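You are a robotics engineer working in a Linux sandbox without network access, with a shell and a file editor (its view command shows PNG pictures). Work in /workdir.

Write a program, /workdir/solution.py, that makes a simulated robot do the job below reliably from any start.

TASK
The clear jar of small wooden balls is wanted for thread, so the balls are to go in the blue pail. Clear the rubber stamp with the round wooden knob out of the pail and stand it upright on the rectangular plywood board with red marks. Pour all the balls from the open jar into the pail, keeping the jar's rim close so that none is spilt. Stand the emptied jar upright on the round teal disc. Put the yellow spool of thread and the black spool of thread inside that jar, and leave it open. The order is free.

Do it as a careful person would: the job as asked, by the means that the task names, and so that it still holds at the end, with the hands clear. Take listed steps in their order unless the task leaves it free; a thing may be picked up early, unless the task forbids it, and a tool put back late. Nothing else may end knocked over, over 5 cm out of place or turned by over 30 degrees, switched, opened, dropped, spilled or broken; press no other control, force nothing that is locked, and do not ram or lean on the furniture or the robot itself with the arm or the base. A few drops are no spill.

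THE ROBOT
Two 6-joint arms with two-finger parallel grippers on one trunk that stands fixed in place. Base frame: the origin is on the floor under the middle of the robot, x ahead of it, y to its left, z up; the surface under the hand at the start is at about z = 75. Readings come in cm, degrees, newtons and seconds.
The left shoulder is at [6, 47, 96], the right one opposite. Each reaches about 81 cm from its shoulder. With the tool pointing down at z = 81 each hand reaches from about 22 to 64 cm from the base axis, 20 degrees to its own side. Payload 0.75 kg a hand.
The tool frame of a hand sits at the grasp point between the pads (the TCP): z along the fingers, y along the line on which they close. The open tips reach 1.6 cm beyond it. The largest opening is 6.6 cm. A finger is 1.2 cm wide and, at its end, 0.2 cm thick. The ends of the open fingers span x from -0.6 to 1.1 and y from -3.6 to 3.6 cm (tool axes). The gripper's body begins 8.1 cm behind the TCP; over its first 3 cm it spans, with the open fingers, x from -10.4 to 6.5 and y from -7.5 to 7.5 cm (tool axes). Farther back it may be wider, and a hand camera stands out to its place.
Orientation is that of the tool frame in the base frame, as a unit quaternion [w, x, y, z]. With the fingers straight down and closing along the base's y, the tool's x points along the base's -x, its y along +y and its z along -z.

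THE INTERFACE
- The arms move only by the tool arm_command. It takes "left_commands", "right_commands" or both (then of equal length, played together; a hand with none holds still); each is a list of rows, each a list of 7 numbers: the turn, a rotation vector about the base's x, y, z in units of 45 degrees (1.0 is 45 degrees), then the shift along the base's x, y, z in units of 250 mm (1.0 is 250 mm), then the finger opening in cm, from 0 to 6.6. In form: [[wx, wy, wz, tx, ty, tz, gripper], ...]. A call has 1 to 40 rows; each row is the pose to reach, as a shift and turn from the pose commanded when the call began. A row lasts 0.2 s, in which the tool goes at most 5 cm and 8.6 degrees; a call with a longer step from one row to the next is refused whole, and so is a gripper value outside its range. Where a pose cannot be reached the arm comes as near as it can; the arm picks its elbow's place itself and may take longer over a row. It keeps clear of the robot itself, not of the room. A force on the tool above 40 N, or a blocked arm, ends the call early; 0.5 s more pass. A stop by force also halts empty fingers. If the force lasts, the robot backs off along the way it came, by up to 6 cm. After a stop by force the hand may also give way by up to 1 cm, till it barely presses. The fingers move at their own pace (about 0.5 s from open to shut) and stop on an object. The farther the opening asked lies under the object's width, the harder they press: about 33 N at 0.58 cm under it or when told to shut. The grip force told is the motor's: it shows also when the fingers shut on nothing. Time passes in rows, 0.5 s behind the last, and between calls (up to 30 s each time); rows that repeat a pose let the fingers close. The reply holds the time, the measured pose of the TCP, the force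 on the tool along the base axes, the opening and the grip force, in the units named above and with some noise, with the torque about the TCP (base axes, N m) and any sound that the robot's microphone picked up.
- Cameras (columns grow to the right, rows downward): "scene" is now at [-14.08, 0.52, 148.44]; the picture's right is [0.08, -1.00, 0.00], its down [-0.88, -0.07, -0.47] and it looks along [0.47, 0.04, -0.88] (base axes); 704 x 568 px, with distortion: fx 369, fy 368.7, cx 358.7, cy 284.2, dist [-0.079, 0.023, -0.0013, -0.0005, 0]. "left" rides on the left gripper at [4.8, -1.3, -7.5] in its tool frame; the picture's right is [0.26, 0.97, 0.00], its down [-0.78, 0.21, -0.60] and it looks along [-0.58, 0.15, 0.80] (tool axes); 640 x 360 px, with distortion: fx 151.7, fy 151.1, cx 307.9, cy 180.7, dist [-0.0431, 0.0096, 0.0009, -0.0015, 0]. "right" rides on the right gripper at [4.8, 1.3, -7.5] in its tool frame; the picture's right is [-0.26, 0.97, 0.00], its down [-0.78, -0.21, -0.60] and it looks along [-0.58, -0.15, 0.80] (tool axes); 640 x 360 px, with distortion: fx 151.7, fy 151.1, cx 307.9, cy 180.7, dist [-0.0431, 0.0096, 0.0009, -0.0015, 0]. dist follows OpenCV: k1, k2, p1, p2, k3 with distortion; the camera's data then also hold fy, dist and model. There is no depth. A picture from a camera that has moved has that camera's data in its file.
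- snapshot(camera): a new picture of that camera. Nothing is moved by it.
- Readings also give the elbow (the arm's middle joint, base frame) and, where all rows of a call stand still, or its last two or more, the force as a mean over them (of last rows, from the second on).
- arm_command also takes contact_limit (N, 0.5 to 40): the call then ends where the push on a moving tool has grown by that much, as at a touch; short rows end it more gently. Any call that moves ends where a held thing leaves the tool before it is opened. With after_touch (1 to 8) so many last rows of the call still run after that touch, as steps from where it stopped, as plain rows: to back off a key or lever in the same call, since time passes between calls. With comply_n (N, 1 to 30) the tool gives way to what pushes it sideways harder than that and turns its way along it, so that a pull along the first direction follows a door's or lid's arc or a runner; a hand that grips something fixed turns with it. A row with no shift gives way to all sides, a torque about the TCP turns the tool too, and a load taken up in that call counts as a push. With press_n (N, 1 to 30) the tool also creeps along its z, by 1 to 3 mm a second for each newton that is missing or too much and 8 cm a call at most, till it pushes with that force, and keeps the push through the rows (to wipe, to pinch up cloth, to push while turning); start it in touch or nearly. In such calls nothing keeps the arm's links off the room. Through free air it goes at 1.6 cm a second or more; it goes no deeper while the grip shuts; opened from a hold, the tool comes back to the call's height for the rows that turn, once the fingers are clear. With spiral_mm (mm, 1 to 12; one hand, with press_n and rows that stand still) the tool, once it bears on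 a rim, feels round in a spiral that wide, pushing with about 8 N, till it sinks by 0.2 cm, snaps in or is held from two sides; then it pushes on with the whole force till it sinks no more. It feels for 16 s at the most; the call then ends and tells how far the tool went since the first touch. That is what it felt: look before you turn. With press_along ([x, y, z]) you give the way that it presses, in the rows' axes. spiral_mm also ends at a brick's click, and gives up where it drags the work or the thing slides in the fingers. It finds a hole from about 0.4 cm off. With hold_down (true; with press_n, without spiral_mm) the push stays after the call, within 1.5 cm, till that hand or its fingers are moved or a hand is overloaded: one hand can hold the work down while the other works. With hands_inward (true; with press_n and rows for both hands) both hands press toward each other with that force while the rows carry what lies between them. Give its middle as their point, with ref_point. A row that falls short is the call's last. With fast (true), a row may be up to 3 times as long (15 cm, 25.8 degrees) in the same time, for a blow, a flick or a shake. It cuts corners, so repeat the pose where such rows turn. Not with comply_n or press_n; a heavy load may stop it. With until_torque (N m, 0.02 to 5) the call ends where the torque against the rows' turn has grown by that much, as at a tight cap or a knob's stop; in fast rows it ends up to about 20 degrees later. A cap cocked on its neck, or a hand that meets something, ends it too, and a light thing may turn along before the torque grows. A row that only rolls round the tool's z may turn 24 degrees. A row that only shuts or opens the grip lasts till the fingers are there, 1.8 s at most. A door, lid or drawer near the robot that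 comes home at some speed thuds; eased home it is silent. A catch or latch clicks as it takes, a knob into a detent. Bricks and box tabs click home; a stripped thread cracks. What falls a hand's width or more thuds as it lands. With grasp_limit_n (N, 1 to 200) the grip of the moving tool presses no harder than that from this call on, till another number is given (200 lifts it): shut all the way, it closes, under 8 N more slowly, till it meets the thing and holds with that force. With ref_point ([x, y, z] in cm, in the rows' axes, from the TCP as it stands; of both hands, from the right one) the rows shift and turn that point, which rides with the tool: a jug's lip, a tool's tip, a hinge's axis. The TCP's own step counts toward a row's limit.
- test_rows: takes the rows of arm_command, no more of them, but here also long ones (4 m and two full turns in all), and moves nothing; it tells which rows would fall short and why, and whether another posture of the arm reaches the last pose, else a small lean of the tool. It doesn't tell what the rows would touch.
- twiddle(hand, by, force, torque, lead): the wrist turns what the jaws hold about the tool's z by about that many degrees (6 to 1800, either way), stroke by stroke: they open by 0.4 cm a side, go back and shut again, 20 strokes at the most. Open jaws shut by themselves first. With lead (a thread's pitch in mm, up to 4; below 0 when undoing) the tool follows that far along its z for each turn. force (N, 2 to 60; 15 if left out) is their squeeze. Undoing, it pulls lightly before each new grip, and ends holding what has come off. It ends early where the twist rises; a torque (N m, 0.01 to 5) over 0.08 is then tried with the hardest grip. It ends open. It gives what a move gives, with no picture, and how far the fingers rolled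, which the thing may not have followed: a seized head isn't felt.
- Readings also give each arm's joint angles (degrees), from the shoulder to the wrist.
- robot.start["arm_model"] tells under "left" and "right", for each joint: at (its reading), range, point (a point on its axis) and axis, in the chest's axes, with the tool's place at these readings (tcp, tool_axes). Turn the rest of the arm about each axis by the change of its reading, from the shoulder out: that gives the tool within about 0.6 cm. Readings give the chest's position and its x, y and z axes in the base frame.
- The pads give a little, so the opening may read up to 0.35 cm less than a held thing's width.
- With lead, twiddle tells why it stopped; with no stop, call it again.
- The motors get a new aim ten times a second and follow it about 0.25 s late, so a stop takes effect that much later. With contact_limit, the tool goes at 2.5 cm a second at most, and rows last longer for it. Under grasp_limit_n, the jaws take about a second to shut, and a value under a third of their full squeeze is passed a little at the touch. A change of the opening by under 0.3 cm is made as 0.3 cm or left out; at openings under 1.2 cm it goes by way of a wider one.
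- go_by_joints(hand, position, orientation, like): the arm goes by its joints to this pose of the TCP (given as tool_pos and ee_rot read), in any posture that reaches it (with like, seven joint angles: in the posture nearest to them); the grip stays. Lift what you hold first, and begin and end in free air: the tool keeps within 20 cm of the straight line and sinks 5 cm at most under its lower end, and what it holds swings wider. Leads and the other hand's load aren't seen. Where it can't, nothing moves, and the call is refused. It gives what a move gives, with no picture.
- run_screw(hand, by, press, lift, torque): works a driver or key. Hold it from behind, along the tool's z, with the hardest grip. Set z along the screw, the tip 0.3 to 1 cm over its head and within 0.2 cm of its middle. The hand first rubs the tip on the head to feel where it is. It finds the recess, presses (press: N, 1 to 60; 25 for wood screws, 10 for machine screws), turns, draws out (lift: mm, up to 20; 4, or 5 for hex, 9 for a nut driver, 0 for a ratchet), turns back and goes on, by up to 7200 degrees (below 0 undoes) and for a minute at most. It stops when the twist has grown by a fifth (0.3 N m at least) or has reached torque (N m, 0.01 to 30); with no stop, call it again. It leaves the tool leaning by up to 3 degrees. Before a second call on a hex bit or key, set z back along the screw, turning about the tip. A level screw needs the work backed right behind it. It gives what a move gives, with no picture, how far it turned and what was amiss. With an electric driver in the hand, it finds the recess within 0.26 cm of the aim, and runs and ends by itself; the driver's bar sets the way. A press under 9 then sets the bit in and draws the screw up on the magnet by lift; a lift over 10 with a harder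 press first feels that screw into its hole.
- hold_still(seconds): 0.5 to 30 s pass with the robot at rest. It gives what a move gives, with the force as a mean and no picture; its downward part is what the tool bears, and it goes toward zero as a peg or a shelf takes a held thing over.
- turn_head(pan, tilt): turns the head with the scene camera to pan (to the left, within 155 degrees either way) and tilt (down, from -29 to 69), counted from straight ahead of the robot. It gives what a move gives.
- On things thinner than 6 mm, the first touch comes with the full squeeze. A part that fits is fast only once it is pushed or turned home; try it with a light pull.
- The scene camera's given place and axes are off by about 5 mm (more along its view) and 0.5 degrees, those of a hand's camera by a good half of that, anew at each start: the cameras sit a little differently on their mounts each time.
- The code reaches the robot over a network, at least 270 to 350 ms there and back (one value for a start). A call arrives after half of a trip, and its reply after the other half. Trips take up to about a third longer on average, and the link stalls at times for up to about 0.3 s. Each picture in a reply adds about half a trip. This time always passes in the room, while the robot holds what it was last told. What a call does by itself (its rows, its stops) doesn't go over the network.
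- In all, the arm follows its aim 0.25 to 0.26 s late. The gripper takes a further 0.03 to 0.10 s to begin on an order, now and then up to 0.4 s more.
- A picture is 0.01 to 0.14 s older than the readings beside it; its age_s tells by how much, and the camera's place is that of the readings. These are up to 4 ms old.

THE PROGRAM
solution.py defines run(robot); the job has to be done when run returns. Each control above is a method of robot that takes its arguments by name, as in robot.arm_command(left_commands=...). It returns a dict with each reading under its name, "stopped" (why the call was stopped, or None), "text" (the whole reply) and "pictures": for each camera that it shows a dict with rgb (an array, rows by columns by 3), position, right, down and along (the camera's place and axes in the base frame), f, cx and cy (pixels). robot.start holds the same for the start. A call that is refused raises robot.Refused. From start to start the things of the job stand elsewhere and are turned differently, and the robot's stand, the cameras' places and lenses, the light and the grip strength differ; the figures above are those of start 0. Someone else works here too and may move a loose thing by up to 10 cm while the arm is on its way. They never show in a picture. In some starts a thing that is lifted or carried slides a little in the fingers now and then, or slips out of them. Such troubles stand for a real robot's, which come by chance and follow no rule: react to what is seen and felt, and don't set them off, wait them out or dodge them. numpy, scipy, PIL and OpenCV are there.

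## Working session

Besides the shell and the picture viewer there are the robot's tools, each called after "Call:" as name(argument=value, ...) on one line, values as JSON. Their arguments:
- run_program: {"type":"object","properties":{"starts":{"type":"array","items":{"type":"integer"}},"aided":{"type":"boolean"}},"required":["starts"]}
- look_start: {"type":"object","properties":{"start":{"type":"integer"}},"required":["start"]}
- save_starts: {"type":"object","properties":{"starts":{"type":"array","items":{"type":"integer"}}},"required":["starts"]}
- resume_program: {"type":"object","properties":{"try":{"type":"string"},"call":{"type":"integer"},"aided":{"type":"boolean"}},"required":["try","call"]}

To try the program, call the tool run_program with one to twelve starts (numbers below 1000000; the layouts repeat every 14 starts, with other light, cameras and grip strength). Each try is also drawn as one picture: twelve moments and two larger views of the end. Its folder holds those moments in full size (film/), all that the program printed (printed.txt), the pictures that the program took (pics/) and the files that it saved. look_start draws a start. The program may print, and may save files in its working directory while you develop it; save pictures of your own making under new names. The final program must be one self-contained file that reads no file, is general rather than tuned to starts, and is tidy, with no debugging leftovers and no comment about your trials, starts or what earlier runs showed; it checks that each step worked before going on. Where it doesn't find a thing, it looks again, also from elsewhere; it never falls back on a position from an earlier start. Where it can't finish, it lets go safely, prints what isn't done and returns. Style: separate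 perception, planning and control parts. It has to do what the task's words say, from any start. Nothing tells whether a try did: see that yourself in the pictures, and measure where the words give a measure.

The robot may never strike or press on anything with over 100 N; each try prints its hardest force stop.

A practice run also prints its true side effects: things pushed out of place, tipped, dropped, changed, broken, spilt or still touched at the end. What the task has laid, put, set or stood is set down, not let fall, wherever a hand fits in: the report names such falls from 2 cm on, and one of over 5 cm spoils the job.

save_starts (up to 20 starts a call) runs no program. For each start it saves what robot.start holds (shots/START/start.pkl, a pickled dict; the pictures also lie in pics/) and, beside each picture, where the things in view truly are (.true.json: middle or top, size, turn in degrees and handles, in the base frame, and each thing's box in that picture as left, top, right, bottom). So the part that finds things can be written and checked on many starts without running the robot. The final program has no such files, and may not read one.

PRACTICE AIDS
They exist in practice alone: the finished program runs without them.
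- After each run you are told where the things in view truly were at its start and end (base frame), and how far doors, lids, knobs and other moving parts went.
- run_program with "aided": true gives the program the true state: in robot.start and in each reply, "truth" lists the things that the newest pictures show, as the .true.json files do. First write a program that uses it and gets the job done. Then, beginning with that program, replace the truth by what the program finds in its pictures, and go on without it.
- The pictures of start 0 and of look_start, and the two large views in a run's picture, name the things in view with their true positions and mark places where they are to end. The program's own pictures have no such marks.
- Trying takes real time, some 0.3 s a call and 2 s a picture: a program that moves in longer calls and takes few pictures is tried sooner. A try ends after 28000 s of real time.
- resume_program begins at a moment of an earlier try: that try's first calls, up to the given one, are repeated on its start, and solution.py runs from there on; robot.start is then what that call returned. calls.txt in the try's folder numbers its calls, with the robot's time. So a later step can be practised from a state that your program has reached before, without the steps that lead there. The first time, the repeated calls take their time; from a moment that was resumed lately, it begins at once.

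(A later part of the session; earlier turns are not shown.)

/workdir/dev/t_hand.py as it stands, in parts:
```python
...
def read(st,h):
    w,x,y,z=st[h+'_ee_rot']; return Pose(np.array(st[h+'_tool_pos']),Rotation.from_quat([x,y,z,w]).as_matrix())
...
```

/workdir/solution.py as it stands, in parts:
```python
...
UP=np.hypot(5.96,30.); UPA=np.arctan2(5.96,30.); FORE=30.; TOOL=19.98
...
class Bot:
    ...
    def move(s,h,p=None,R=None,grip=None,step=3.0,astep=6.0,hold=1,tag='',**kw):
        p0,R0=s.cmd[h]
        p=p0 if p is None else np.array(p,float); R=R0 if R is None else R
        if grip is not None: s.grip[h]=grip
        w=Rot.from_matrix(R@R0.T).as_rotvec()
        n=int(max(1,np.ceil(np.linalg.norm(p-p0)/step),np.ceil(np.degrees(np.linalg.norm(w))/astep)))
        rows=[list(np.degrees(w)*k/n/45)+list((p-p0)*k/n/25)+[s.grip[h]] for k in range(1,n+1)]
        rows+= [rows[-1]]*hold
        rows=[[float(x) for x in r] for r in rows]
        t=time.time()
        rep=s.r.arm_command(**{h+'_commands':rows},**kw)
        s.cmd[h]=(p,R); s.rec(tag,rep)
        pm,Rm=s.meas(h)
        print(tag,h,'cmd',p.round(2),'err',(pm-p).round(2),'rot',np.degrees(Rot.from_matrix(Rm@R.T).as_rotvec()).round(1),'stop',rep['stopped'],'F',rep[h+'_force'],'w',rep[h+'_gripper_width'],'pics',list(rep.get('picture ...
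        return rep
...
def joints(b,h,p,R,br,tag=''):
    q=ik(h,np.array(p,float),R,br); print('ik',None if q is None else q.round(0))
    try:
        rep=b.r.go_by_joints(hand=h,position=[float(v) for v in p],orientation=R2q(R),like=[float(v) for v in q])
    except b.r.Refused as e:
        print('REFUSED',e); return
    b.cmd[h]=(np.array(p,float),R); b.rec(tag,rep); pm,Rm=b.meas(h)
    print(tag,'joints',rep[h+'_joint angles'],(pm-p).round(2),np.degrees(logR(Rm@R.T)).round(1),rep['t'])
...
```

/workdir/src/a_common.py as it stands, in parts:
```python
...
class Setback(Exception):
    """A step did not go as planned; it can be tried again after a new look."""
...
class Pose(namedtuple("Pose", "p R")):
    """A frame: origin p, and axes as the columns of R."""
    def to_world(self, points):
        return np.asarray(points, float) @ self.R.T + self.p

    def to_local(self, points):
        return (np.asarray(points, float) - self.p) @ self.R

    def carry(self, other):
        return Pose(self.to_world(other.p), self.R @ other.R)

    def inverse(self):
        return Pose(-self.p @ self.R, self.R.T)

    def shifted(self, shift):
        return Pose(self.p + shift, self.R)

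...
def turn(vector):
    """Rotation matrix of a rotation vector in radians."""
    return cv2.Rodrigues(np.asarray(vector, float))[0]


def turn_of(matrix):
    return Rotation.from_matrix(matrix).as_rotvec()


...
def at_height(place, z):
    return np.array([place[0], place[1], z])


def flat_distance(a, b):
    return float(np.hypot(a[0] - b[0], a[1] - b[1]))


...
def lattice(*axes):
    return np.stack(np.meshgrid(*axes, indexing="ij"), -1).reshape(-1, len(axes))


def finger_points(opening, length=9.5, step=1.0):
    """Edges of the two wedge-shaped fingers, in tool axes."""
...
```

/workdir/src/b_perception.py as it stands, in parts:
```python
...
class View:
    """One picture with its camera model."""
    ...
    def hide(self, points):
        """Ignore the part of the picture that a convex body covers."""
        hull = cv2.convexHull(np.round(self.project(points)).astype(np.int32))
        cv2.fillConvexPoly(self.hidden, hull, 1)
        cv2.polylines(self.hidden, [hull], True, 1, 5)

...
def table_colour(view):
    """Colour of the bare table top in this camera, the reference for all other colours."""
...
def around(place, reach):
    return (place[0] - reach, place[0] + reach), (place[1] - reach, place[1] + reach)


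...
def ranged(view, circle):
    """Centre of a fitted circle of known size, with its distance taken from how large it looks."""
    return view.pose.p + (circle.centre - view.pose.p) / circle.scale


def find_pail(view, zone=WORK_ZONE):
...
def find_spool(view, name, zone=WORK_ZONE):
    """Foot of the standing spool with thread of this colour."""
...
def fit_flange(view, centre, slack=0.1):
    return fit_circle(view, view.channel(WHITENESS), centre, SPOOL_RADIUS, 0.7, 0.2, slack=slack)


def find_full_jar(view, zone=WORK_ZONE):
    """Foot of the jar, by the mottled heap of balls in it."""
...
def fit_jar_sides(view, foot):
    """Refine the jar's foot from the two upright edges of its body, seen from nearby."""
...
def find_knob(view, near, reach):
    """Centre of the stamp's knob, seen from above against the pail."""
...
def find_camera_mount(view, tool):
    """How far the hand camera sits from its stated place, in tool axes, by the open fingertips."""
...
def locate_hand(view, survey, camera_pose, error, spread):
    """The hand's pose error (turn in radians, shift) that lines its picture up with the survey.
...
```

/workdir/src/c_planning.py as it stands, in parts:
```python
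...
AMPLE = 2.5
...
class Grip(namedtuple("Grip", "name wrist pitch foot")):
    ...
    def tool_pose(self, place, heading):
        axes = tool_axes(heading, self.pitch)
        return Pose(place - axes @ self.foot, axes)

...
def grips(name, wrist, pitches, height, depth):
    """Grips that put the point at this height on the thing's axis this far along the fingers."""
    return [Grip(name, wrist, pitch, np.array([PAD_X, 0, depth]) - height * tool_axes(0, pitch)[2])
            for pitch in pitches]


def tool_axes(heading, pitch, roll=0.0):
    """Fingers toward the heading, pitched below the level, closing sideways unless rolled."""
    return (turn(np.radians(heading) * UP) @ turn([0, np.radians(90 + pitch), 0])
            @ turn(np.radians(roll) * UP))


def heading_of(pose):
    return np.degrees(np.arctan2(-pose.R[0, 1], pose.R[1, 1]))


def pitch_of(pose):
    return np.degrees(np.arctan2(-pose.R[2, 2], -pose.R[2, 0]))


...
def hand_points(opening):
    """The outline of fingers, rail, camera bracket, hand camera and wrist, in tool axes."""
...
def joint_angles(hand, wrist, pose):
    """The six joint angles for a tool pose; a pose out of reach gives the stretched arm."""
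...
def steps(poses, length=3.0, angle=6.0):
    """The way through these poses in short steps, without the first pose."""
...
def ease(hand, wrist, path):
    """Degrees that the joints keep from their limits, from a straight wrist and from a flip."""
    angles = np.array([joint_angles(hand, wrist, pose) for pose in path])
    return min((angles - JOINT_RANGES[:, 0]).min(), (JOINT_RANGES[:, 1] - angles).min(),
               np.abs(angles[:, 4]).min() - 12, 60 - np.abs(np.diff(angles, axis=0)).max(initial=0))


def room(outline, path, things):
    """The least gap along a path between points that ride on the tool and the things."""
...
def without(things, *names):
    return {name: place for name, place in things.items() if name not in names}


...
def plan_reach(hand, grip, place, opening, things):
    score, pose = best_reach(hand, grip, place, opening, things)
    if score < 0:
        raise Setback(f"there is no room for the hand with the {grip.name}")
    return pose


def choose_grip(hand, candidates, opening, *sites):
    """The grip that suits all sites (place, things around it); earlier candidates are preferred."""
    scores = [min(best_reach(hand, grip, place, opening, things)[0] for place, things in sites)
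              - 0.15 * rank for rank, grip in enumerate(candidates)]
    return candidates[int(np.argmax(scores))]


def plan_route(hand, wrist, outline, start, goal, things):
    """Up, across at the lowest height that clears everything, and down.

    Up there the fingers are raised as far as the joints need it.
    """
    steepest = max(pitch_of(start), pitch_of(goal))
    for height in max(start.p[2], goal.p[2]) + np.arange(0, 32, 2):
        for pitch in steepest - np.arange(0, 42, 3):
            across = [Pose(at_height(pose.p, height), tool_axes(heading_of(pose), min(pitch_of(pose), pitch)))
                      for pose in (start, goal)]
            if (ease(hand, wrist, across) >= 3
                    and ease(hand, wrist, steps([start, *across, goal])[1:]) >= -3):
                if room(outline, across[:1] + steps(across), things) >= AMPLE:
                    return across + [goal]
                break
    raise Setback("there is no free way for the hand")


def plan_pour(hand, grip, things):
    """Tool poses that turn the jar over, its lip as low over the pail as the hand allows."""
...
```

```bash
cd /workdir && python3 - <<'EOF'
s=open('src/c_planning.py').read()
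old=s[s.index("    steepest = max("):s.index('    raise Setback("there is no free way')]
new='''    steepest = max(pitch_of(start), pitch_of(goal))
    needed = min(4.0, ease(hand, wrist, [start]) - 2, ease(hand, wrist, [goal]) - 2)
    for height in max(start.p[2], goal.p[2]) + np.arange(0, 32, 2):
        for pitch in steepest - np.arange(0, 42, 3):
            across = [Pose(at_height(end.p, height), tool_axes(heading_of(end), min(pitch_of(end), pitch)))
                      for end in (start, goal)]
            if ease(hand, wrist, steps([start, *across, goal])) >= needed:
                if room(outline, across[:1] + steps(across), things) >= AMPLE:
                    return across + [goal]
                break
'''
s=s.replace(old,new)
open('src/c_planning.py','w').write(s)
EOF
python3 dev/t_plan.py | grep -v "stamp\|^\[" | cut -c1-170
```

```text
== 0 {'board': array([38.2, 24.9]), 'jar': array([ 44.6, -37.4]), 'pail': array([33.3,  2.9]), 'disc': array([ 40.1, -15. ]), 'yellow': array([ 29.7, -14. ]), 'black': ar
 jar   pitch 35 swing   10 room 2.1 q [  8.  26. 142. -19. -44.   5.]
 jar   pitch 35 swing  -10 room 2.1 q [ 48.  30. 128.  22. -34. -10.]
 pour swing -20 ease 14 room 1.9 lip [10.5  7.5  5.   3.   1.5  1.   1.   3. ] tilt [ 30.  45.  64.  81.  97. 114. 129. 142.]
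  route z 100.8 pitch 23 5 ease 7 room 3.2
  route z 100.8 pitch 5 23 ease 7 room 3.3
  yellow pitch 66 swing  -30 room 2.7 q [ 61.  19. 123. -40.  23.  72.] | pitch 66 swing    0 room 4.1 q [ 43.  20. 111.   0.  25.   0.]
  black pitch 90 swing    0 room 3.6 q [ 28.  19. 118.  -0.  42.   0.] | pitch 90 swing   10 room 2.4 q [ 43.  31.  87.   0.  61. -10.]
 t 1.1
== 1 {'board': array([43.2, 33.9]), 'jar': array([ 54.5, -20.1]), 'pail': array([41.7,  8.9]), 'disc': array([45.5, -8.3]), 'yellow': array([37.4, -8. ]), 'black': array(
 jar   pitch 30 swing   10 room 2.3 q [ 25.  40. 109. -25. -31.  14.]
 jar   pitch 30 swing   60 room 2.7 q [  27.   51.   82. -106.  -61.   55.]
 pour swing -20 ease 13 room 2.0 lip [11.   7.5  5.   3.   1.5  0.5  1.   2. ] tilt [ 25.  44.  66.  83. 100. 118. 134. 147.]
  route z 101.0 pitch 18 5 ease 8 room 3.4
  route z 101.0 pitch 5 30 ease 7 room 3.5
  yellow pitch 82 swing  -30 room 1.9 q [53. 37. 86. -5. 50. 35.] | pitch 82 swing   10 room 2.8 q [ 44.  42.  68.   2.  62. -11.]
  black pitch 82 swing    0 room 3.5 q [ 36.  27. 105.   0.  40.  -0.] | pitch 82 swing   10 room 2.8 q [ 44.  42.  68.   2.  62. -11.]
 t 1.1
== 2 {'board': array([45.9, 34.3]), 'jar': array([ 48.3, -33. ]), 'pail': array([36.5,  9.1]), 'disc': array([ 33.9, -10.7]), 'yellow': array([ 37.8, -22.3]), 'black': ar
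 jar   pitch 30 swing    0 room 2.3 q [ 18.  31. 135.   0. -46.  -0.]
 jar   pitch 30 swing    0 room 2.8 q [ 52.  31. 132.   0. -43.  -0.]
 pour swing -20 ease 13 room 2.0 lip [11.   7.5  5.   3.   1.5  0.5  1.   2. ] tilt [ 25.  44.  66.  83. 100. 118. 134. 147.]
  route z 101.0 pitch 21 5 ease 5 room 3.3
  route z 101.0 pitch 5 21 ease 4 room 3.5
  yellow pitch 90 swing    0 room 3.6 q [ 38.  26. 107.  -0.  48.  -0.] | pitch 90 swing  -10 room 2.1 q [52. 30. 90. -0. 60. 10.]
  black pitch 90 swing   20 room 3.0 q [ 28.  40.  80.   0.  60. -20.] | pitch 90 swing  -10 room 2.1 q [52. 30. 90. -0. 60. 10.]
 t 1.1
== 3 {'board': array([37.7, 22.4]), 'jar': array([ 46.7, -28.1]), 'pail': array([42.,  2.]), 'disc': array([ 46. , -16.7]), 'yellow': array([ 29.4, -18. ]), 'black': arra
 jar   pitch 30 swing   20 room 2.3 q [ 14.  32. 131. -38. -46.  12.]
 jar   pitch 30 swing    0 room 2.8 q [ 37.  34. 123.  -0. -37.   0.]
 pour swing -20 ease 13 room 2.0 lip [11.   7.5  5.   3.   1.5  0.5  1.   2. ] tilt [ 25.  44.  66.  83. 100. 118. 134. 147.]
  route z 101.0 pitch 27 5 ease 6 room 3.5
  route z 101.0 pitch 5 18 ease 8 room 3.4
  yellow pitch 90 swing    0 room 2.0 q [ 51.  22. 114.   0.  44.  -0.] | pitch 90 swing    0 room 2.0 q [37. 38. 76. -0. 66. -0.]
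  black pitch 90 swing    0 room 3.6 q [ 27.  13. 129.   0.  38.  -0.] | pitch 90 swing    0 room 2.0 q [37. 38. 76. -0. 66. -0.]
 t 1.0
== 4 {'board': array([35. , 40.4]), 'jar': array([ 48.4, -17. ]), 'pail': array([39.2, 17.2]), 'disc': array([43.2, -6.6]), 'yellow': array([ 30.9, -10.1]), 'black': arra
 jar   pitch 30 swing   70 room 2.0 q [  17.   51.   82. -112.  -69.   51.]
 jar   pitch 30 swing    0 room 2.4 q [ 47.  38. 111.   0. -30.   0.]
 pour swing 20 ease 9 room 2.0 lip [11.   7.5  5.   3.   1.5  0.5  1.   2. ] tilt [ 25.  44.  66.  83. 100. 118. 134. 147.]
  route z 101.0 pitch 30 5 ease 16 room 3.4
  route z 101.0 pitch 5 18 ease 4 room 3.2
  yellow pitch 90 swing    0 room 3.6 q [56. 32. 95. -0. 53.  0.] | pitch 90 swing    0 room 7.3 q [47. 48. 57. -0. 75. -0.]
  black pitch 90 swing    0 room 3.6 q [39. 33. 94. -0. 53.  0.] | pitch 90 swing    0 room 7.3 q [47. 48. 57. -0. 75. -0.]
 t 1.0
== 5 {'board': array([46.5, 35.1]), 'jar': array([ 54.6, -21.9]), 'pail': array([40.6,  7.9]), 'disc': array([ 50.9, -10.2]), 'yellow': array([39.8, -6.6]), 'black': arra
 jar   pitch 30 swing    0 room 2.3 q [ 27.  39. 112.   0. -31.  -0.]
 jar   pitch 30 swing    0 room 2.8 q [ 39.  42. 104.  -0. -25.  -0.]
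 pour swing -20 ease 13 room 2.0 lip [11.   7.5  5.   3.   1.5  0.5  1.   2. ] tilt [ 25.  44.  66.  83. 100. 118. 134. 147.]
  route z 101.0 pitch 18 5 ease 5 room 3.4
  route z 101.0 pitch 5 15 ease 7 room 3.4
  yellow pitch 58 swing   20 room 2.0 q [ 45.  33. 102.  39.  21. -59.] | pitch 58 swing    0 room 5.0 q [39. 35. 88. -0. 25.  0.]
  black pitch 82 swing    0 room 3.5 q [ 45.  23. 111.   0.  37.  -0.] | pitch 82 swing    0 room 3.0 q [39. 48. 56. -0. 67.  0.]
 t 1.1
== 6 {'board': array([35.7, 35.8]), 'jar': array([ 49.1, -22.6]), 'pail': array([36. , 17.5]), 'disc': array([ 44.4, -10.2]), 'yellow': array([ 30.4, -10.5]), 'black': ar
 jar   pitch 30 swing   40 room 2.3 q [ 13.  39. 111. -76. -48.  34.]
 jar   pitch 30 swing  -10 room 2.8 q [ 48.  37. 115.  23. -33. -12.]
 pour swing -20 ease 13 room 2.0 lip [11.   7.5  5.   3.   1.5  0.5  1.   2. ] tilt [ 25.  44.  66.  83. 100. 118. 134. 147.]
  route z 101.0 pitch 30 5 ease 5 room 3.4
  route z 101.0 pitch 5 21 ease 6 room 3.4
  yellow pitch 90 swing    0 room 3.6 q [56. 31. 97.  0. 52. -0.] | pitch 90 swing    0 room 7.5 q [44. 44. 65. -0. 72.  0.]
  black pitch 90 swing    0 room 3.6 q [ 36.  26. 107.   0.  47.   0.] | pitch 90 swing    0 room 7.5 q [44. 44. 65. -0. 72.  0.]
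 t 1.0
== 7 {'board': array([41. , 35.1]), 'jar': array([ 50.2, -34. ]), 'pail': array([36.5, 12.2]), 'disc': array([ 40.3, -12.4]), 'yellow': array([29.2, -4.3]), 'black': arra
 jar   pitch 30 swing    0 room 2.3 q [ 16.  32. 131.  -0. -44.   0.]
 jar   pitch 30 swing  -20 room 2.8 q [ 55.  34. 123.  41. -41. -17.]
 pour swing -20 ease 13 room 2.0 lip [11.   7.5  5.   3.   1.5  0.5  1.   2. ] tilt [ 25.  44.  66.  83. 100. 118. 134. 147.]
  route z 101.0 pitch 21 5 ease 4 room 3.3
  route z 101.0 pitch 5 30 ease 13 room 3.5
  yellow pitch 82 swing  -50 room 2.4 q [64. 35. 89. -8. 51. 57.] | pitch 82 swing   -0 room 7.4 q [45. 30. 90.  0. 52. -0.]
  black pitch 90 swing    0 room 3.6 q [ 41.  21. 116.   0.  43.  -0.] | pitch 90 swing   -0 room 7.5 q [45. 35. 81.  0. 64.  0.]
 t 1.0
== 8 {'board': array([43.9, 35.1]), 'jar': array([ 49.3, -29.3]), 'pail': array([42.,  7.]), 'disc': array([ 46.3, -10.5]), 'yellow': array([ 38.6, -24.5]), 'black': arra
 jar   pitch 30 swing    0 room 1.9 q [ 22.  33. 130.   0. -43.  -0.]
 jar   pitch 30 swing   40 room 2.8 q [ 28.  43. 100. -82. -45.  44.]
 pour swing -20 ease 13 room 2.0 lip [11.   7.5  5.   3.   1.5  0.5  1.   2. ] tilt [ 25.  44.  66.  83. 100. 118. 134. 147.]
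  route z 101.0 pitch 18 5 ease 9 room 3.3
  route z 101.0 pitch 5 30 ease 5 room 3.5
  yellow pitch 82 swing    0 room 3.5 q [ 35.  21. 115.   0.  35.  -0.] | pitch 82 swing   10 room 2.8 q [ 42.  40.  71.   2.  60. -11.]
  black pitch 58 swing   20 room 2.3 q [ 47.  30. 106.  44.  19. -64.] | pitch 58 swing  -10 room 3.4 q [ 45.  29.  98. -18.  22.  27.]
 t 1.1
== 9 {'board': array([45.6, 31.6]), 'jar': array([ 52.6, -23.4]), 'pail': array([47.,  7.]), 'disc': array([ 49.8, -12.1]), 'yellow': array([ 37.1, -21.9]), 'black': arra
 jar   pitch 30 swing    0 room 2.3 q [ 27.  37. 118.  -0. -34.   0.]
 jar   pitch 30 swing   30 room 2.5 q [ 27.  43. 101. -68. -38.  39.]
 pour swing -20 ease 13 room 2.0 lip [11.   7.5  5.   3.   1.5  0.5  1.   2. ] tilt [ 25.  44.  66.  83. 100. 118. 134. 147.]
  route z 101.0 pitch 18 5 ease 6 room 3.4
  route z 101.0 pitch 5 24 ease 5 room 3.5
  yellow pitch 90 swing    0 room 3.6 q [ 39.  25. 107.   0.  47.  -0.] | pitch 90 swing    0 room 2.1 q [39. 51. 52.  0. 78.  0.]
  black pitch 90 swing  -20 room 2.0 q [46. 38. 84. -0. 58. 20.] | pitch 90 swing    0 room 2.1 q [39. 51. 52.  0. 78.  0.]
 t 1.1
== 10 {'board': array([40. , 39.3]), 'jar': array([ 49.3, -32.7]), 'pail': array([42., 12.]), 'disc': array([45.4, -5.3]), 'yellow': array([36. , -4.7]), 'black': array([
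 jar   pitch 30 swing    0 room 2.3 q [ 18.  32. 132.   0. -44.  -0.]
 jar   pitch 30 swing   20 room 2.1 q [ 39.  42. 102. -51. -31.  32.]
 pour swing -20 ease 13 room 2.0 lip [11.   7.5  5.   3.   1.5  0.5  1.   2. ] tilt [ 25.  44.  66.  83. 100. 118. 134. 147.]
  route z 101.0 pitch 21 5 ease 4 room 3.3
  route z 101.0 pitch 5 21 ease 5 room 3.5
  yellow pitch 82 swing  -40 room 2.3 q [57. 40. 80. -7. 54. 46.] | pitch 82 swing    0 room 2.1 q [47. 47. 59.  0. 66.  0.]
  black pitch 82 swing    0 room 3.5 q [ 49.  23. 113.   0.  37.   0.] | pitch 82 swing    0 room 2.1 q [47. 47. 59.  0. 66.  0.]
 t 1.1
== 11 {'board': array([51.1, 41.6]), 'jar': array([ 50.9, -19.8]), 'pail': array([47., 12.]), 'disc': array([47.8, -4.8]), 'yellow': array([ 35.2, -10. ]), 'black': array
 jar   pitch 30 swing   60 room 1.8 q [  13.   48.   90. -103.  -61.   49.]
 jar   pitch 30 swing   60 room 2.8 q [  30.   58.   67. -109.  -62.   64.]
 pour swing -20 ease 12 room 2.0 lip [11.   7.5  5.   3.   1.5  0.5  1.   2. ] tilt [ 25.  44.  66.  83. 100. 118. 134. 147.]
  route z 101.0 pitch 27 5 ease 5 room 3.2
  route z 101.0 pitch 5 18 ease 5 room 3.5
  yellow pitch 82 swing    0 room 3.5 q [52. 32. 96. -0. 44. -0.] | pitch 82 swing    0 room 2.1 q [45. 52. 49.  0. 71. -0.]
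  black pitch 82 swing   -0 room 3.5 q [38. 33. 94.  0. 45.  0.] | pitch 82 swing    0 room 2.1 q [45. 52. 49.  0. 71. -0.]
 t 1.1
== 12 {'board': array([34.9, 28.7]), 'jar': array([ 49.2, -35.2]), 'pail': array([39.7,  5.1]), 'disc': array([ 47.6, -19. ]), 'yellow': array([ 38.8, -12.9]), 'black': a
 jar   pitch 30 swing    0 room 2.3 q [ 15.  32. 134.  -0. -46.   0.]
 jar   pitch 30 swing   20 room 2.8 q [ 25.  35. 119. -42. -39.  19.]
 pour swing -20 ease 13 room 2.0 lip [11.   7.5  5.   3.   1.5  0.5  1.   2. ] tilt [ 25.  44.  66.  83. 100. 118. 134. 147.]
  route z 101.0 pitch 21 5 ease 4 room 3.3
  route z 101.0 pitch 5 27 ease 4 room 3.5
  yellow pitch 82 swing  -20 room 2.2 q [47. 32. 95. -4. 45. 24.] | pitch 82 swing    0 room 5.3 q [34. 32. 86.  0. 54. -0.]
  black pitch 90 swing    0 room 3.6 q [ 37.  20. 117.   0.  43.   0.] | pitch 90 swing    0 room 3.8 q [34. 37. 76. -0. 66. -0.]
 t 1.1
== 13 {'board': array([40.6, 24. ]), 'jar': array([ 45.4, -39.3]), 'pail': array([32.6,  2.5]), 'disc': array([ 42.2, -22.9]), 'yellow': array([ 29.4, -17.2]), 'black': a
 jar   pitch 30 swing    0 room 2.3 q [ 11.  29. 144.   0. -53.  -0.]
 jar   pitch 30 swing    0 room 2.8 q [ 34.  30. 137.  -0. -47.   0.]
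 pour swing -20 ease 14 room 2.0 lip [11.   7.5  5.   3.   1.5  0.5  1.   2. ] tilt [ 25.  44.  66.  83. 100. 118. 134. 147.]
  route z 101.0 pitch 21 5 ease 5 room 3.3
  route z 101.0 pitch 5 21 ease 5 room 3.4
  yellow pitch 90 swing  -20 room 2.7 q [ 52.  23. 113.  -0.  45.  20.] | pitch 90 swing    0 room 7.5 q [34. 26. 97. -0. 57.  0.]
  black pitch 90 swing    0 room 3.6 q [ 34.   9. 136.  -0.  35.   0.] | pitch 90 swing    0 room 7.5 q [34. 26. 97. -0. 57.  0.]
 t 1.1
```

```bash
cd /workdir && cat > src/d_control.py <<'EOF'

# ======================================================================================
# Control
# ======================================================================================

PARKING = {DOWN: (24.0, 112.0, 88.0), AHEAD: (38.0, 102.0, 5.0)}  # ahead of shoulder, height, pitch


class Arm:
    """One arm with its hand camera. Its pose is the motors' reading, corrected by that camera."""

    def __init__(self, robot, hand):
        self.robot, self.hand = robot, hand
        self.opening, self.held, self.held_width = OPEN, None, 0.0
        self.error, self.located_at = np.zeros(6), None
        self.note(robot.start)
        view = View(robot.start["pictures"][hand])
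        self.stated_mount = self.mount = self.read.inverse().carry(view.pose)
        self.mount_fit, self.table = 0.5, None
        self.calibrate(view)

    def note(self, reply):
        w, x, y, z = reply[f"{self.hand}_ee_rot"]
        self.read = Pose(np.array(reply[f"{self.hand}_tool_pos"], float),
                         Rotation.from_quat([x, y, z, w]).as_matrix())
        self.joints = np.array(reply[f"{self.hand}_joint angles"], float)
        self.width = reply[f"{self.hand}_gripper_width"]
        self.lift = reply[f"{self.hand}_force"][2]

    def corrected(self, error):
        return Pose(self.read.p + error[3:], turn(error[:3]) @ self.read.R)

    @property
    def pose(self):
        return self.corrected(self.error)

    @property
    def wrist(self):
        return DOWN if self.joints[5] > 0 else AHEAD

    def outline(self):
        points = hand_points(self.width)
        return np.vstack([points, self.held.outline()]) if self.held else points

    def calibrate(self, view):
        """Keep the best fit of the camera's mount to the open fingertips."""
        if self.width > OPEN - 0.1 and self.mount_fit < 0.9:
            shift, fit = find_camera_mount(view, self.read)
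            if fit > self.mount_fit:
                self.mount, self.mount_fit = self.stated_mount.shifted(shift), fit

    def look(self, survey=None):
        """A picture from the hand; with a survey, the hand also finds its own pose in it."""
        view = View(self.robot.snapshot(camera=self.hand)["pictures"][self.hand])
        self.read = view.pose.carry(self.stated_mount.inverse())
        self.calibrate(view)
        view.pose = self.pose.carry(self.mount)
        for side in (1, -1):
            finger = finger_points(self.width, length=7.0)
            finger = np.vstack([finger[finger[:, 1] * side > 0],
                                lattice([-4.0], side * (self.width / 2 + np.array([0.4, 7.0])), [-8.0])])
            view.hide(self.pose.to_world(finger))
        if survey is not None:
            self.locate(view, survey)
        if self.table is None:
            self.table = table_colour(view)
        view.table = self.table
        return view

    def locate(self, view, survey):
        """Update the pose correction, trusting the old one the less the more the joints have turned."""
        change = 90.0 if self.located_at is None else np.abs(self.joints - self.located_at).max()
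        spread = np.repeat([np.radians(min(0.5 + change / 24, 4.0)), min(0.15 + change / 120, 0.9)], 3)
        error = locate_hand(view, survey, lambda e: self.corrected(e).carry(self.mount), self.error, spread)
        if error is not None:
            self.error, self.located_at = error, self.joints
            view.pose = self.pose.carry(self.mount)

    def command(self, rows, **options):
        reply = self.robot.arm_command(**{f"{self.hand}_commands": rows}, **options)
        self.note(reply)
        self.check_hold()
        if reply["stopped"]:
            raise Setback(f"the {self.hand} hand was stopped ({reply['stopped']})")

    def check_hold(self):
        if self.held and self.width < self.held_width - 1.2:
            lost, self.held = self.held, None
            raise Setback(f"the {lost.name} slipped out of the fingers")

    def row(self, pose):
        """The row that takes the hand from where it is to the pose."""
        rotation = turn_of(turn(self.error[:3]).T @ pose.R @ self.read.R.T)
        return [*map(float, np.degrees(rotation) / 45), *map(float, (pose.p - self.pose.p) / 25),
                float(self.opening)]

    def move(self, *poses, pace=1.0):
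        poses = list(poses)
        while poses:
            path = []
            while poses and len(path) < 22:
                start = path[-1] if path else self.pose
                leg = steps([start, poses[0]], 3.5 * pace, 6.0 * pace)
                if len(path) + len(leg) <= 22:
                    poses.pop(0)
                path = (path + leg)[:22]
            self.command([self.row(pose) for pose in path])

    def settle(self, pose, tolerance=0.2, pace=0.5):
        """Move to the pose, then make up for what the soft joints leave undone."""
        for _ in range(5):
            if np.linalg.norm(pose.p - self.pose.p) < tolerance:
                return
            self.move(pose, pace=pace)
        if np.linalg.norm(pose.p - self.pose.p) > tolerance + 0.6:
            raise Setback(f"the {self.hand} hand does not get to its place")

    def travel(self, goal, things):
        self.move(*plan_route(self.hand, self.wrist, self.outline(), self.pose, goal, things))

    def parking(self, wrist):
        ahead, height, pitch = PARKING[wrist]
        return Pose(at_height(SHOULDERS[self.hand] + [ahead, 0, 0], height), tool_axes(0, pitch))

    def park(self, things):
        """Go out of the head camera's sight of the table."""
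        if np.linalg.norm(self.pose.p - self.parking(self.wrist).p) > 6:
            self.travel(self.parking(self.wrist), things)

    def bend_wrist(self, wrist, things):
        """Change over to the other posture of the wrist, away from the things."""
        if self.wrist != wrist:
            self.park(things)
            goal = self.parking(wrist)
            like = np.insert(joint_angles(self.hand, wrist, goal), 2, 0.0)
            quaternion = np.roll(Rotation.from_matrix(goal.R).as_quat(), 1)
            self.note(self.robot.go_by_joints(hand=self.hand, position=goal.p.tolist(),
                                              orientation=quaternion.tolist(), like=like.tolist()))

    def set_opening(self, opening):
        self.opening = min(opening, OPEN)
        self.command([self.row(self.pose)] * 2)

    def grasp(self, grip, place, width):
        """Shut the fingers on the thing that stands at the place and should be this wide."""
        self.set_opening(0.0)
        if not width - 0.7 < self.width < width + 0.4:
            self.set_opening(max(self.width, width) + 1.5)
            raise Setback(f"the fingers did not take the {grip.name}")
        self.held = grip._replace(pitch=pitch_of(self.pose), foot=self.pose.to_local(place) * [1, 0, 1])
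        self.held_width = self.width

    def release(self, gap):
        self.held = None
        self.set_opening(self.width + gap)

    def lower_onto(self, pose, margin=1.0):
        """Sink toward the pose, and past it if need be, till the held thing bears on its support."""
        self.settle(pose.shifted((margin + 1.5) * UP), 0.4)
        self.settle(pose.shifted(margin * UP), 0.3)
        stalls = 0
        while stalls < 3:
            height = self.pose.p[2]
            if height < pose.p[2] - 1.5:
                raise Setback(f"the {self.held.name} finds nothing to stand on")
            self.move(Pose(at_height(pose.p, height - 0.3), pose.R))
            stalls = stalls + 1 if height - self.pose.p[2] < 0.15 else 0
EOF
cat > src/e_job.py <<'EOF'

# ======================================================================================
# The job
# ======================================================================================

FINDERS = {"pail": find_pail, "board": find_board, "disc": find_disc, "jar": find_full_jar,
           "yellow": lambda view, zone=WORK_ZONE: find_spool(view, "yellow", zone),
           "black": lambda view, zone=WORK_ZONE: find_spool(view, "black", zone)}

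STAMP_GRIPS = grips("stamp", DOWN, (81, 74, 67, 60), KNOB_HEIGHT, 0.9)
JAR_GRIPS = grips("jar", AHEAD, (30, 35, 40, 45), 4.5, -0.7)
SPOOL_PITCHES = (90, 82, 74, 66, 58)


class Job:
    def __init__(self, robot):
        self.robot = robot
        self.left, self.right = Arm(robot, "left"), Arm(robot, "right")
        self.things, self.survey = {}, None
        robot.turn_head(pan=0, tilt=50)

    def head_view(self):
        view = View(self.robot.snapshot(camera="scene")["pictures"]["scene"])
        view.table = table_colour(view) if self.survey is None else self.survey.table
        return view

    def look_around(self, *names):
        for arm in (self.left, self.right):
            arm.park(self.things)
        self.survey = self.head_view()
        for name in names:
            place = FINDERS[name](self.survey)
            if place is None:
                raise Setback(f"the {name} is not to be seen")
            self.things[name] = place

    def check_unmoved(self, name):
        place = FINDERS[name](self.head_view())
        if place is not None and flat_distance(place, self.things[name]) > 1.2:
            raise Setback(f"the {name} has been moved")

    def take_stamp(self):
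        arm = self.left
        foot = self.things["pail"] + PAIL_FLOOR * UP
        grip = choose_grip("left", STAMP_GRIPS, 5.2, (foot, self.things))
        pose = plan_reach("left", grip, foot, 5.2, self.things)
        arm.travel(Pose(pose.p + 16 * UP, tool_axes(heading_of(pose), 70)), self.things)
        view = arm.look(self.survey)
        pail = find_pail(view, around(foot, 4))
        note("pail", pail, self.things["pail"])
        for height in (9, 3, 0):
            knob = find_knob(view, foot + KNOB_HEIGHT * UP, 2.5)
            if knob is None:
                raise Setback("the stamp is not in the pail")
            note("knob", knob, ranged(view, knob))
            sight = knob.centre - view.pose.p
            centre = view.pose.p + sight * (foot[2] + KNOB_HEIGHT - view.pose.p[2]) / sight[2]
            foot = at_height(centre, foot[2])
            pose = grip.tool_pose(foot, heading_of(pose))
            arm.opening = 5.2
            arm.settle(pose.shifted(height * UP), 0.4 if height else 0.2)
            view = arm.look(self.survey if height > 5 else None)
        arm.grasp(grip, foot, 2 * KNOB_RADIUS)
        arm.move(arm.pose.shifted(4 * UP), pace=0.5)
        arm.look()

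    def stand_stamp(self):
        arm = self.left
        pose = plan_reach("left", arm.held, self.things["board"], 5.2, self.things)
        arm.travel(pose.shifted(8 * UP), self.things)
        arm.look(self.survey)
        self.check_unmoved("board")
        arm.lower_onto(pose)
        arm.look()
        arm.release(2.5)
        self.things["stamp"] = self.things["board"]
        arm.opening = OPEN
        arm.move(arm.pose.shifted(5 * UP), pace=0.5)
        arm.look()
        arm.move(arm.pose.shifted(6 * UP))
        arm.look(self.survey)

    def take_jar(self):
        arm, foot, others = self.right, self.things["jar"], without(self.things, "jar")
        grip = choose_grip("right", JAR_GRIPS, OPEN, (foot, others), (self.things["disc"], others))
        pose = plan_reach("right", grip, foot, OPEN, others)
        heading, back = heading_of(pose), -pose.R[:, 2]
        arm.bend_wrist(AHEAD, self.things)
        arm.travel(Pose(pose.p + 8 * back + 6 * UP, tool_axes(heading, grip.pitch - 8)), self.things)
        view = arm.look(self.survey)
        note("jar", find_full_jar(view, around(foot, 3)), foot)
        for distance in (8, 4.5, 0):
            seen = fit_jar_sides(view, foot)
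            note("jar sides", seen, view.score)
            if seen is None:
                raise Setback("the jar is not where it was")
            if distance < 8:
                side = pose.R[:, 1]
                foot = foot + ((seen - foot) @ side) * side
            pose = grip.tool_pose(foot, heading)
            if not distance:
                arm.settle(pose.shifted(2.5 * back), 0.25)
                view = arm.look()
                note("jar sides", fit_jar_sides(view, foot), view.score)
            arm.settle(pose.shifted(distance * back), 0.25)
            view = arm.look()
        arm.grasp(grip, foot, 2 * JAR_RADIUS)
        del self.things["jar"]
        arm.move(arm.pose.shifted(3.5 * UP), pace=0.5)
        arm.look()

    def pour(self):
        arm = self.right
        poses = plan_pour("right", arm.held, self.things)
        arm.travel(poses[0], self.things)
        arm.look(self.survey)
        self.check_unmoved("pail")
        arm.move(*poses[:3])
        for pose in poses[3:]:
            arm.move(pose, pace=0.5)
            arm.look()
            self.head_view()
        arm.move(*poses[::-1])
        arm.look()

    def stand_jar(self):
        arm = self.right
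        pose = plan_reach("right", arm.held, self.things["disc"], OPEN, self.things)
        arm.travel(pose.shifted(6 * UP), self.things)
        arm.look(self.survey)
        self.check_unmoved("disc")
        arm.lower_onto(pose)
        arm.look()
        arm.release(OPEN)
        self.things["jar"] = self.things["disc"]
        arm.move(arm.pose.shifted(-8 * arm.pose.R[:, 2]), pace=0.4)
        arm.look()

    def take_spool(self, name):
        arm, foot, others = self.right, self.things[name], without(self.things, name)
        arm.bend_wrist(DOWN, self.things)
        drop = self.things["jar"] + 3.4 * UP
        grip = choose_grip("right", grips(name, DOWN, SPOOL_PITCHES, SPOOL_HEIGHT, TIP - 0.7), 4.6,
                           (foot, others), (drop, without(others, "jar")))
        pose = plan_reach("right", grip, foot, 4.6, others)
        arm.travel(pose.shifted(8 * UP), self.things)
        view = arm.look(self.survey)
        seen = find_spool(view, name, around(foot, 2.5))
        note("spool", seen, foot, view.score)
        for height in (2.5, 0):
            flange = fit_flange(view, foot + SPOOL_HEIGHT * UP)
            note("flange", flange, ranged(view, flange))
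            foot = (ranged(view, flange) if not height else flange.centre) - SPOOL_HEIGHT * UP
            pose = grip.tool_pose(foot, heading_of(pose))
            arm.opening = 4.6
            arm.settle(pose.shifted(height * UP), 0.15)
            view = arm.look()
        arm.grasp(grip, foot, 2 * SPOOL_RADIUS)
        del self.things[name]
        arm.move(arm.pose.shifted(3 * UP), pace=0.5)
        arm.look()

    def stow_spool(self, first):
        arm, jar = self.right, self.things["jar"]
        drop = jar + (3.4 if first else JAR_FLOOR + SPOOL_HEIGHT) * UP
        pose = plan_reach("right", arm.held, drop, 3.2, without(self.things, "jar"))
        hover = arm.held.tool_pose(jar + (JAR_HEIGHT + 2.5) * UP, heading_of(pose))
        arm.travel(hover.shifted((jar - hover.carry(arm.mount).p) * [1, 1, 0]), self.things)
        arm.look(self.survey)
        arm.settle(hover)
        arm.look(self.survey)
        arm.settle(hover.shifted(-4 * UP))
        arm.look()
        if first:
            arm.settle(pose.shifted(1.5 * UP), 0.15)
            arm.look()
            arm.settle(pose, 0.15)
            arm.look()
            arm.release(0.45)
            arm.look()
            arm.set_opening(2.0)
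        else:
            arm.lower_onto(pose, 0.7)
            arm.look()
            arm.release(1.5)
        arm.move(arm.pose.shifted(4 * UP), pace=0.5)
        arm.opening = OPEN
        arm.move(hover.shifted((jar - hover.carry(arm.mount).p) * [1, 1, 0]))
        arm.look()


def run(robot):
    job = Job(robot)
    job.look_around(*FINDERS)
    job.take_stamp()
    job.stand_stamp()
    job.look_around("pail", "disc", "jar", "yellow", "black")
    job.take_jar()
    job.pour()
    job.stand_jar()
    job.look_around("pail", "yellow", "black")
    for name in ("yellow", "black"):
        job.take_spool(name)
        job.stow_spool(name == "yellow")
    job.look_around()
EOF
cat > dev/tail.py <<'EOF'


# ---- development only ----
import pickle as _pickle, time as _time, traceback as _tb, sys as _sys
np.set_printoptions(suppress=True, linewidth=220, precision=2)
_LOG, _VIEWS = [], []
def note(*a): print("   .", *a)
def _caller():
    f = _sys._getframe(2); names = []
    while f:
        n = f.f_code.co_name
        if f.f_code.co_filename == _caller.__code__.co_filename and not n.startswith(("_", "<")) and n not in ("run", "call", "command", "move"): names.append(n)
        f = f.f_back
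    return "/".join(names[::-1][-3:])
class _Rec:
    def __init__(s, robot): s._r = robot; s.start = robot.start; s.Refused = robot.Refused; s.n = 0
    def __getattr__(s, name):
        fn = getattr(s._r, name)
        def call(**kw):
            rep = fn(**kw); s.n += 1
            _LOG.append((name, kw, rep, _caller()))
            if name == "snapshot": print(f"#{s.n} {_caller()} snapshot {kw['camera']}")
            else:
                h = kw.get("hand") or ("left" if "left_commands" in kw else "right")
                rows = kw.get(h + "_commands")
                last = f"{len(rows)} rows d{np.array(rows[-1][3:6])*25} g{rows[-1][6]:.1f}" if rows else name
                extra = [k for k in rep if "out of reach" in k] + ([rep["stopped"]] if rep["stopped"] else []) + [f"{k}={rep[k]}" for k in rep if "sound" in k or "hear" in k]
                print(f"#{s.n} t{rep['t']:.0f} {_caller()} {h[0]} {last} -> {np.array(rep[h+'_tool_pos'])} F{np.array(rep[h+'_force']).round(0)} w{rep[h+'_gripper_width']}", *extra)
            return rep
        return call
_look = Arm.look
def _dbg_look(self, *a, **k):
    old = self.error.copy()
    v = _look(self, *a, **k)
    if hasattr(v, "matches") or (a and a[0] is not None): note("located", np.degrees(self.error[:3]), self.error[3:], "matches", getattr(v, "matches", None), "" if (old != self.error).any() else "FAILED")
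    _VIEWS.append(dict(n=self.robot.n, hand=self.hand, pose=tuple(v.pose), tool=tuple(self.pose), table=v.table, width=self.width, hidden=np.packbits(v.hidden), error=self.error.copy(), held=None if not self.held else tuple(self.held)))
    return v
Arm.look = _dbg_look
_run = run
def run(robot):
    t0 = _time.time()
    try:
        _run(_Rec(robot))
    except Exception:
        _tb.print_exc(file=_sys.stdout)
    finally:
        start = {k: v for k, v in robot.start.items()}
        slim = [(n, kw, {k: ({c: {a: b for a, b in p.items() if a != "rgb"} for c, p in v.items()} if k == "pictures" else v) for k, v in rep.items()}, c) for n, kw, rep, c in _LOG]
        _pickle.dump(dict(start=start, log=slim, views=_VIEWS), open("log.pkl", "wb"))
        print("calls", len(_LOG), "real %.0f s" % (_time.time() - t0), "cpu %.0f s" % _time.process_time())
EOF
cat > dev/build.sh <<'EOF'
#!/bin/bash
cd /workdir
if [ "$1" = final ]; then cat src/[a-e]_*.py > solution.py; else cat src/[a-e]_*.py dev/tail.py $1 > solution.py; fi
python3 -m py_compile solution.py && wc -l solution.py
EOF
chmod +x dev/build.sh; dev/build.sh
```

```text
1124 solution.py
```

Call:
run_program(starts=[2])

```text
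start 2: the program ran to its end; ended at 192 s after 137 calls; force stops 1, the hardest at 50 N; side effects: spool is still touched; bead jar is still touched; bead jar does not stay where it was left; spool does not stay where it was left; picture: runs/007_start2/film.png
truly, at the start (base frame, cm): price stamp middle [36.5, 9.1, 79.3], turned -74.0 degrees; plywood offcut middle [45.9, 34.3, 75.3], turned 127.0 degrees; craft ball jar middle [48.3, -33.0, 79.0], turned -158.0 degrees; slop pail middle [36.5, 9.1, 83.5], turned -74.0 degrees; teal wooden round middle [33.9, -10.7, 75.2], turned 93.0 degrees; thread spool middle [37.8, -22.3, 77.1], turned 25.0 degrees; thread spool middle [49.8, -24.1, 77.1], turned 44.0 degrees
truly, at the end (base frame, cm): price stamp middle [45.0, 33.9, 79.5], turned -41.0 degrees; plywood offcut middle [46.0, 34.3, 75.3], turned 127.0 degrees; craft ball jar middle [50.2, -23.7, 83.4], turned -119.0 degrees; slop pail middle [36.5, 9.2, 83.5], turned -74.0 degrees; teal wooden round middle [33.9, -10.8, 75.3], turned 93.0 degrees; thread spool middle [50.5, -23.5, 85.0], turned 35.0 degrees; thread spool middle [49.8, -24.1, 77.1], turned 44.0 degrees; white paint marker middle [58.0, -30.9, 75.7], turned 2.0 degrees; blue test paper middle [57.9, -16.3, 75.0], its own corners [[53.6, -10.8, 75.0], [54.0, -21.8, 75.0], [62.2, -21.0, 75.0], [61.8, -11.5, 75.0]], 100% lying open; craft ball jar lid middle [40.0, -33.0, 75.6], turned -90.0 degrees; white marker cap middle [58.2, -36.3, 75.8], turned 2.0 degrees; pale blue paper middle [66.0, -20.5, 75.0], its own corners [[62.8, -19.0, 75.0], [64.4, -25.2, 75.0], [68.7, -21.5, 75.0], [68.3, -16.3, 75.0]], 100% lying open; decoupage glue bottle flip lid middle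 [70.4, -25.9, 84.2], turned to -0.0 degrees (shut 0.0, open 165.0); black marker cap middle [56.8, -6.8, 75.8], turned 3.0 degrees; decoupage glue bottle middle [70.5, -25.9, 79.3], turned -82.0 degrees; gold marker cap middle [58.6, -4.8, 75.8], turned -3.0 degrees
truly, parts that move: battery box lid turns from 0 (shut) to 150 (open) degrees: -0 at the start, -0 to -0 on the way, -0 at the end; fairy light switch slides from 0 (shut) to 6 (open) mm: 0 at the start, 0 to 0 on the way, 0 at the end; decoupage glue bottle flip lid turns from 0 (shut) to 165 (open) degrees: -0 at the start, -0 to -0 on the way, -0 at the end; brown paint bottle flip lid turns from 0 (shut) to 165 (open) degrees: -0 at the start, -0 to -0 on the way, -0 at the end
_spool/settle r 1 rows d[-0.08 -0.23 -0.07] g0.0 -> [ 34.4  -11.08  84.07] F[ 4.  8. 11.] w2.65
#126 t174 stow_spool/settle r 1 rows d[-0.04 -0.21 -0.07] g0.0 -> [ 34.36 -11.12  84.08] F[ 5.  9. 11.] w2.65
#127 t174 stow_spool/settle r 1 rows d[-0.   -0.17 -0.08] g0.0 -> [ 34.26 -11.28  84.12] F[ 0.  2. 10.] w2.65
#128 stow_spool/look snapshot right
#129 t181 stow_spool/release/set_opening r 2 rows d[0. 0. 0.] g3.1 -> [ 34.25 -11.4   84.12] F[ 3.  4. 12.] w2.65
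#130 stow_spool/look snapshot right
#131 t183 stow_spool/set_opening r 2 rows d[0. 0. 0.] g2.0 -> [ 34.23 -11.47  84.03] F[ 0.  1. 10.] w2.65
#132 t184 stow_spool r 3 rows d[0. 0. 4.] g2.0 -> [ 33.57 -12.37  85.21] F[-1. -2. -9.] w2.65
#133 t186 stow_spool r 3 rows d[4.53 3.07 5.89] g6.6 -> [38.31 -8.99 92.69] F[-14. -16.  -4.] w2.65
#134 stow_spool/look snapshot right
#135 t189 take_spool/travel r 9 rows d[ 11.85 -15.65  -4.48] g6.6 -> [ 50.36 -24.26  88.72] F[3. 3. 6.] w2.67
#136 take_spool/look snapshot right
   . located [ 2.18 -2.4  -0.85] [ 0.48  0.2  -0.12] matches 69 
   . spool None [ 50.09 -24.22  75.  ] 0.12399372022952071
   . flange Circle(centre=array([ 50.04, -24.61,  79.3 ]), scale=np.float64(0.9004272879565004), support=np.float64(0.4027777777777778)) [ 50.39 -24.38  77.49]
#137 t192 take_spool/settle r 4 rows d[-0.56 -0.29 -5.87] g4.6 -> [ 50.57 -23.87  87.91] F[-16.  -8.  -3.] w2.7 stopped in row 4 (right hand): the force on the tool passed its limit at 50 N (the readings are from after the stop); the commanded pose is now the measured one
Traceback (most recent call last):
  File "solution.py", line 1117, in run
    _run(_Rec(robot))
    ~~~~^^^^^^^^^^^^^
  File "solution.py", line 1072, in run
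    job.take_spool(name)
    ~~~~~~~~~~~~~~^^^^^^
  File "solution.py", line 1025, in take_spool
    arm.settle(pose.shifted(height * UP), 0.15)
    ~~~~~~~~~~^^^^^^^^^^^^^^^^^^^^^^^^^^^^^^^^^
  File "solution.py", line 816, in settle
    self.move(pose, pace=pace)
    ~~~~~~~~~^^^^^^^^^^^^^^^^^
  File "solution.py", line 809, in move
    self.command([self.row(pose) for pose in path])
    ~~~~~~~~~~~~^^^^^^^^^^^^^^^^^^^^^^^^^^^^^^^^^^^
  File "solution.py", line 786, in command
    raise Setback(f"the {self.hand} hand was stopped ({reply['stopped']})")
<run_path>.Setback: the right hand was stopped (stopped in row 4 (right hand): the force on the tool passed its limit at 50 N (the readings are from after the stop); the commanded pose is now the measured one)
calls 137 real 417 s cpu 12 s
```

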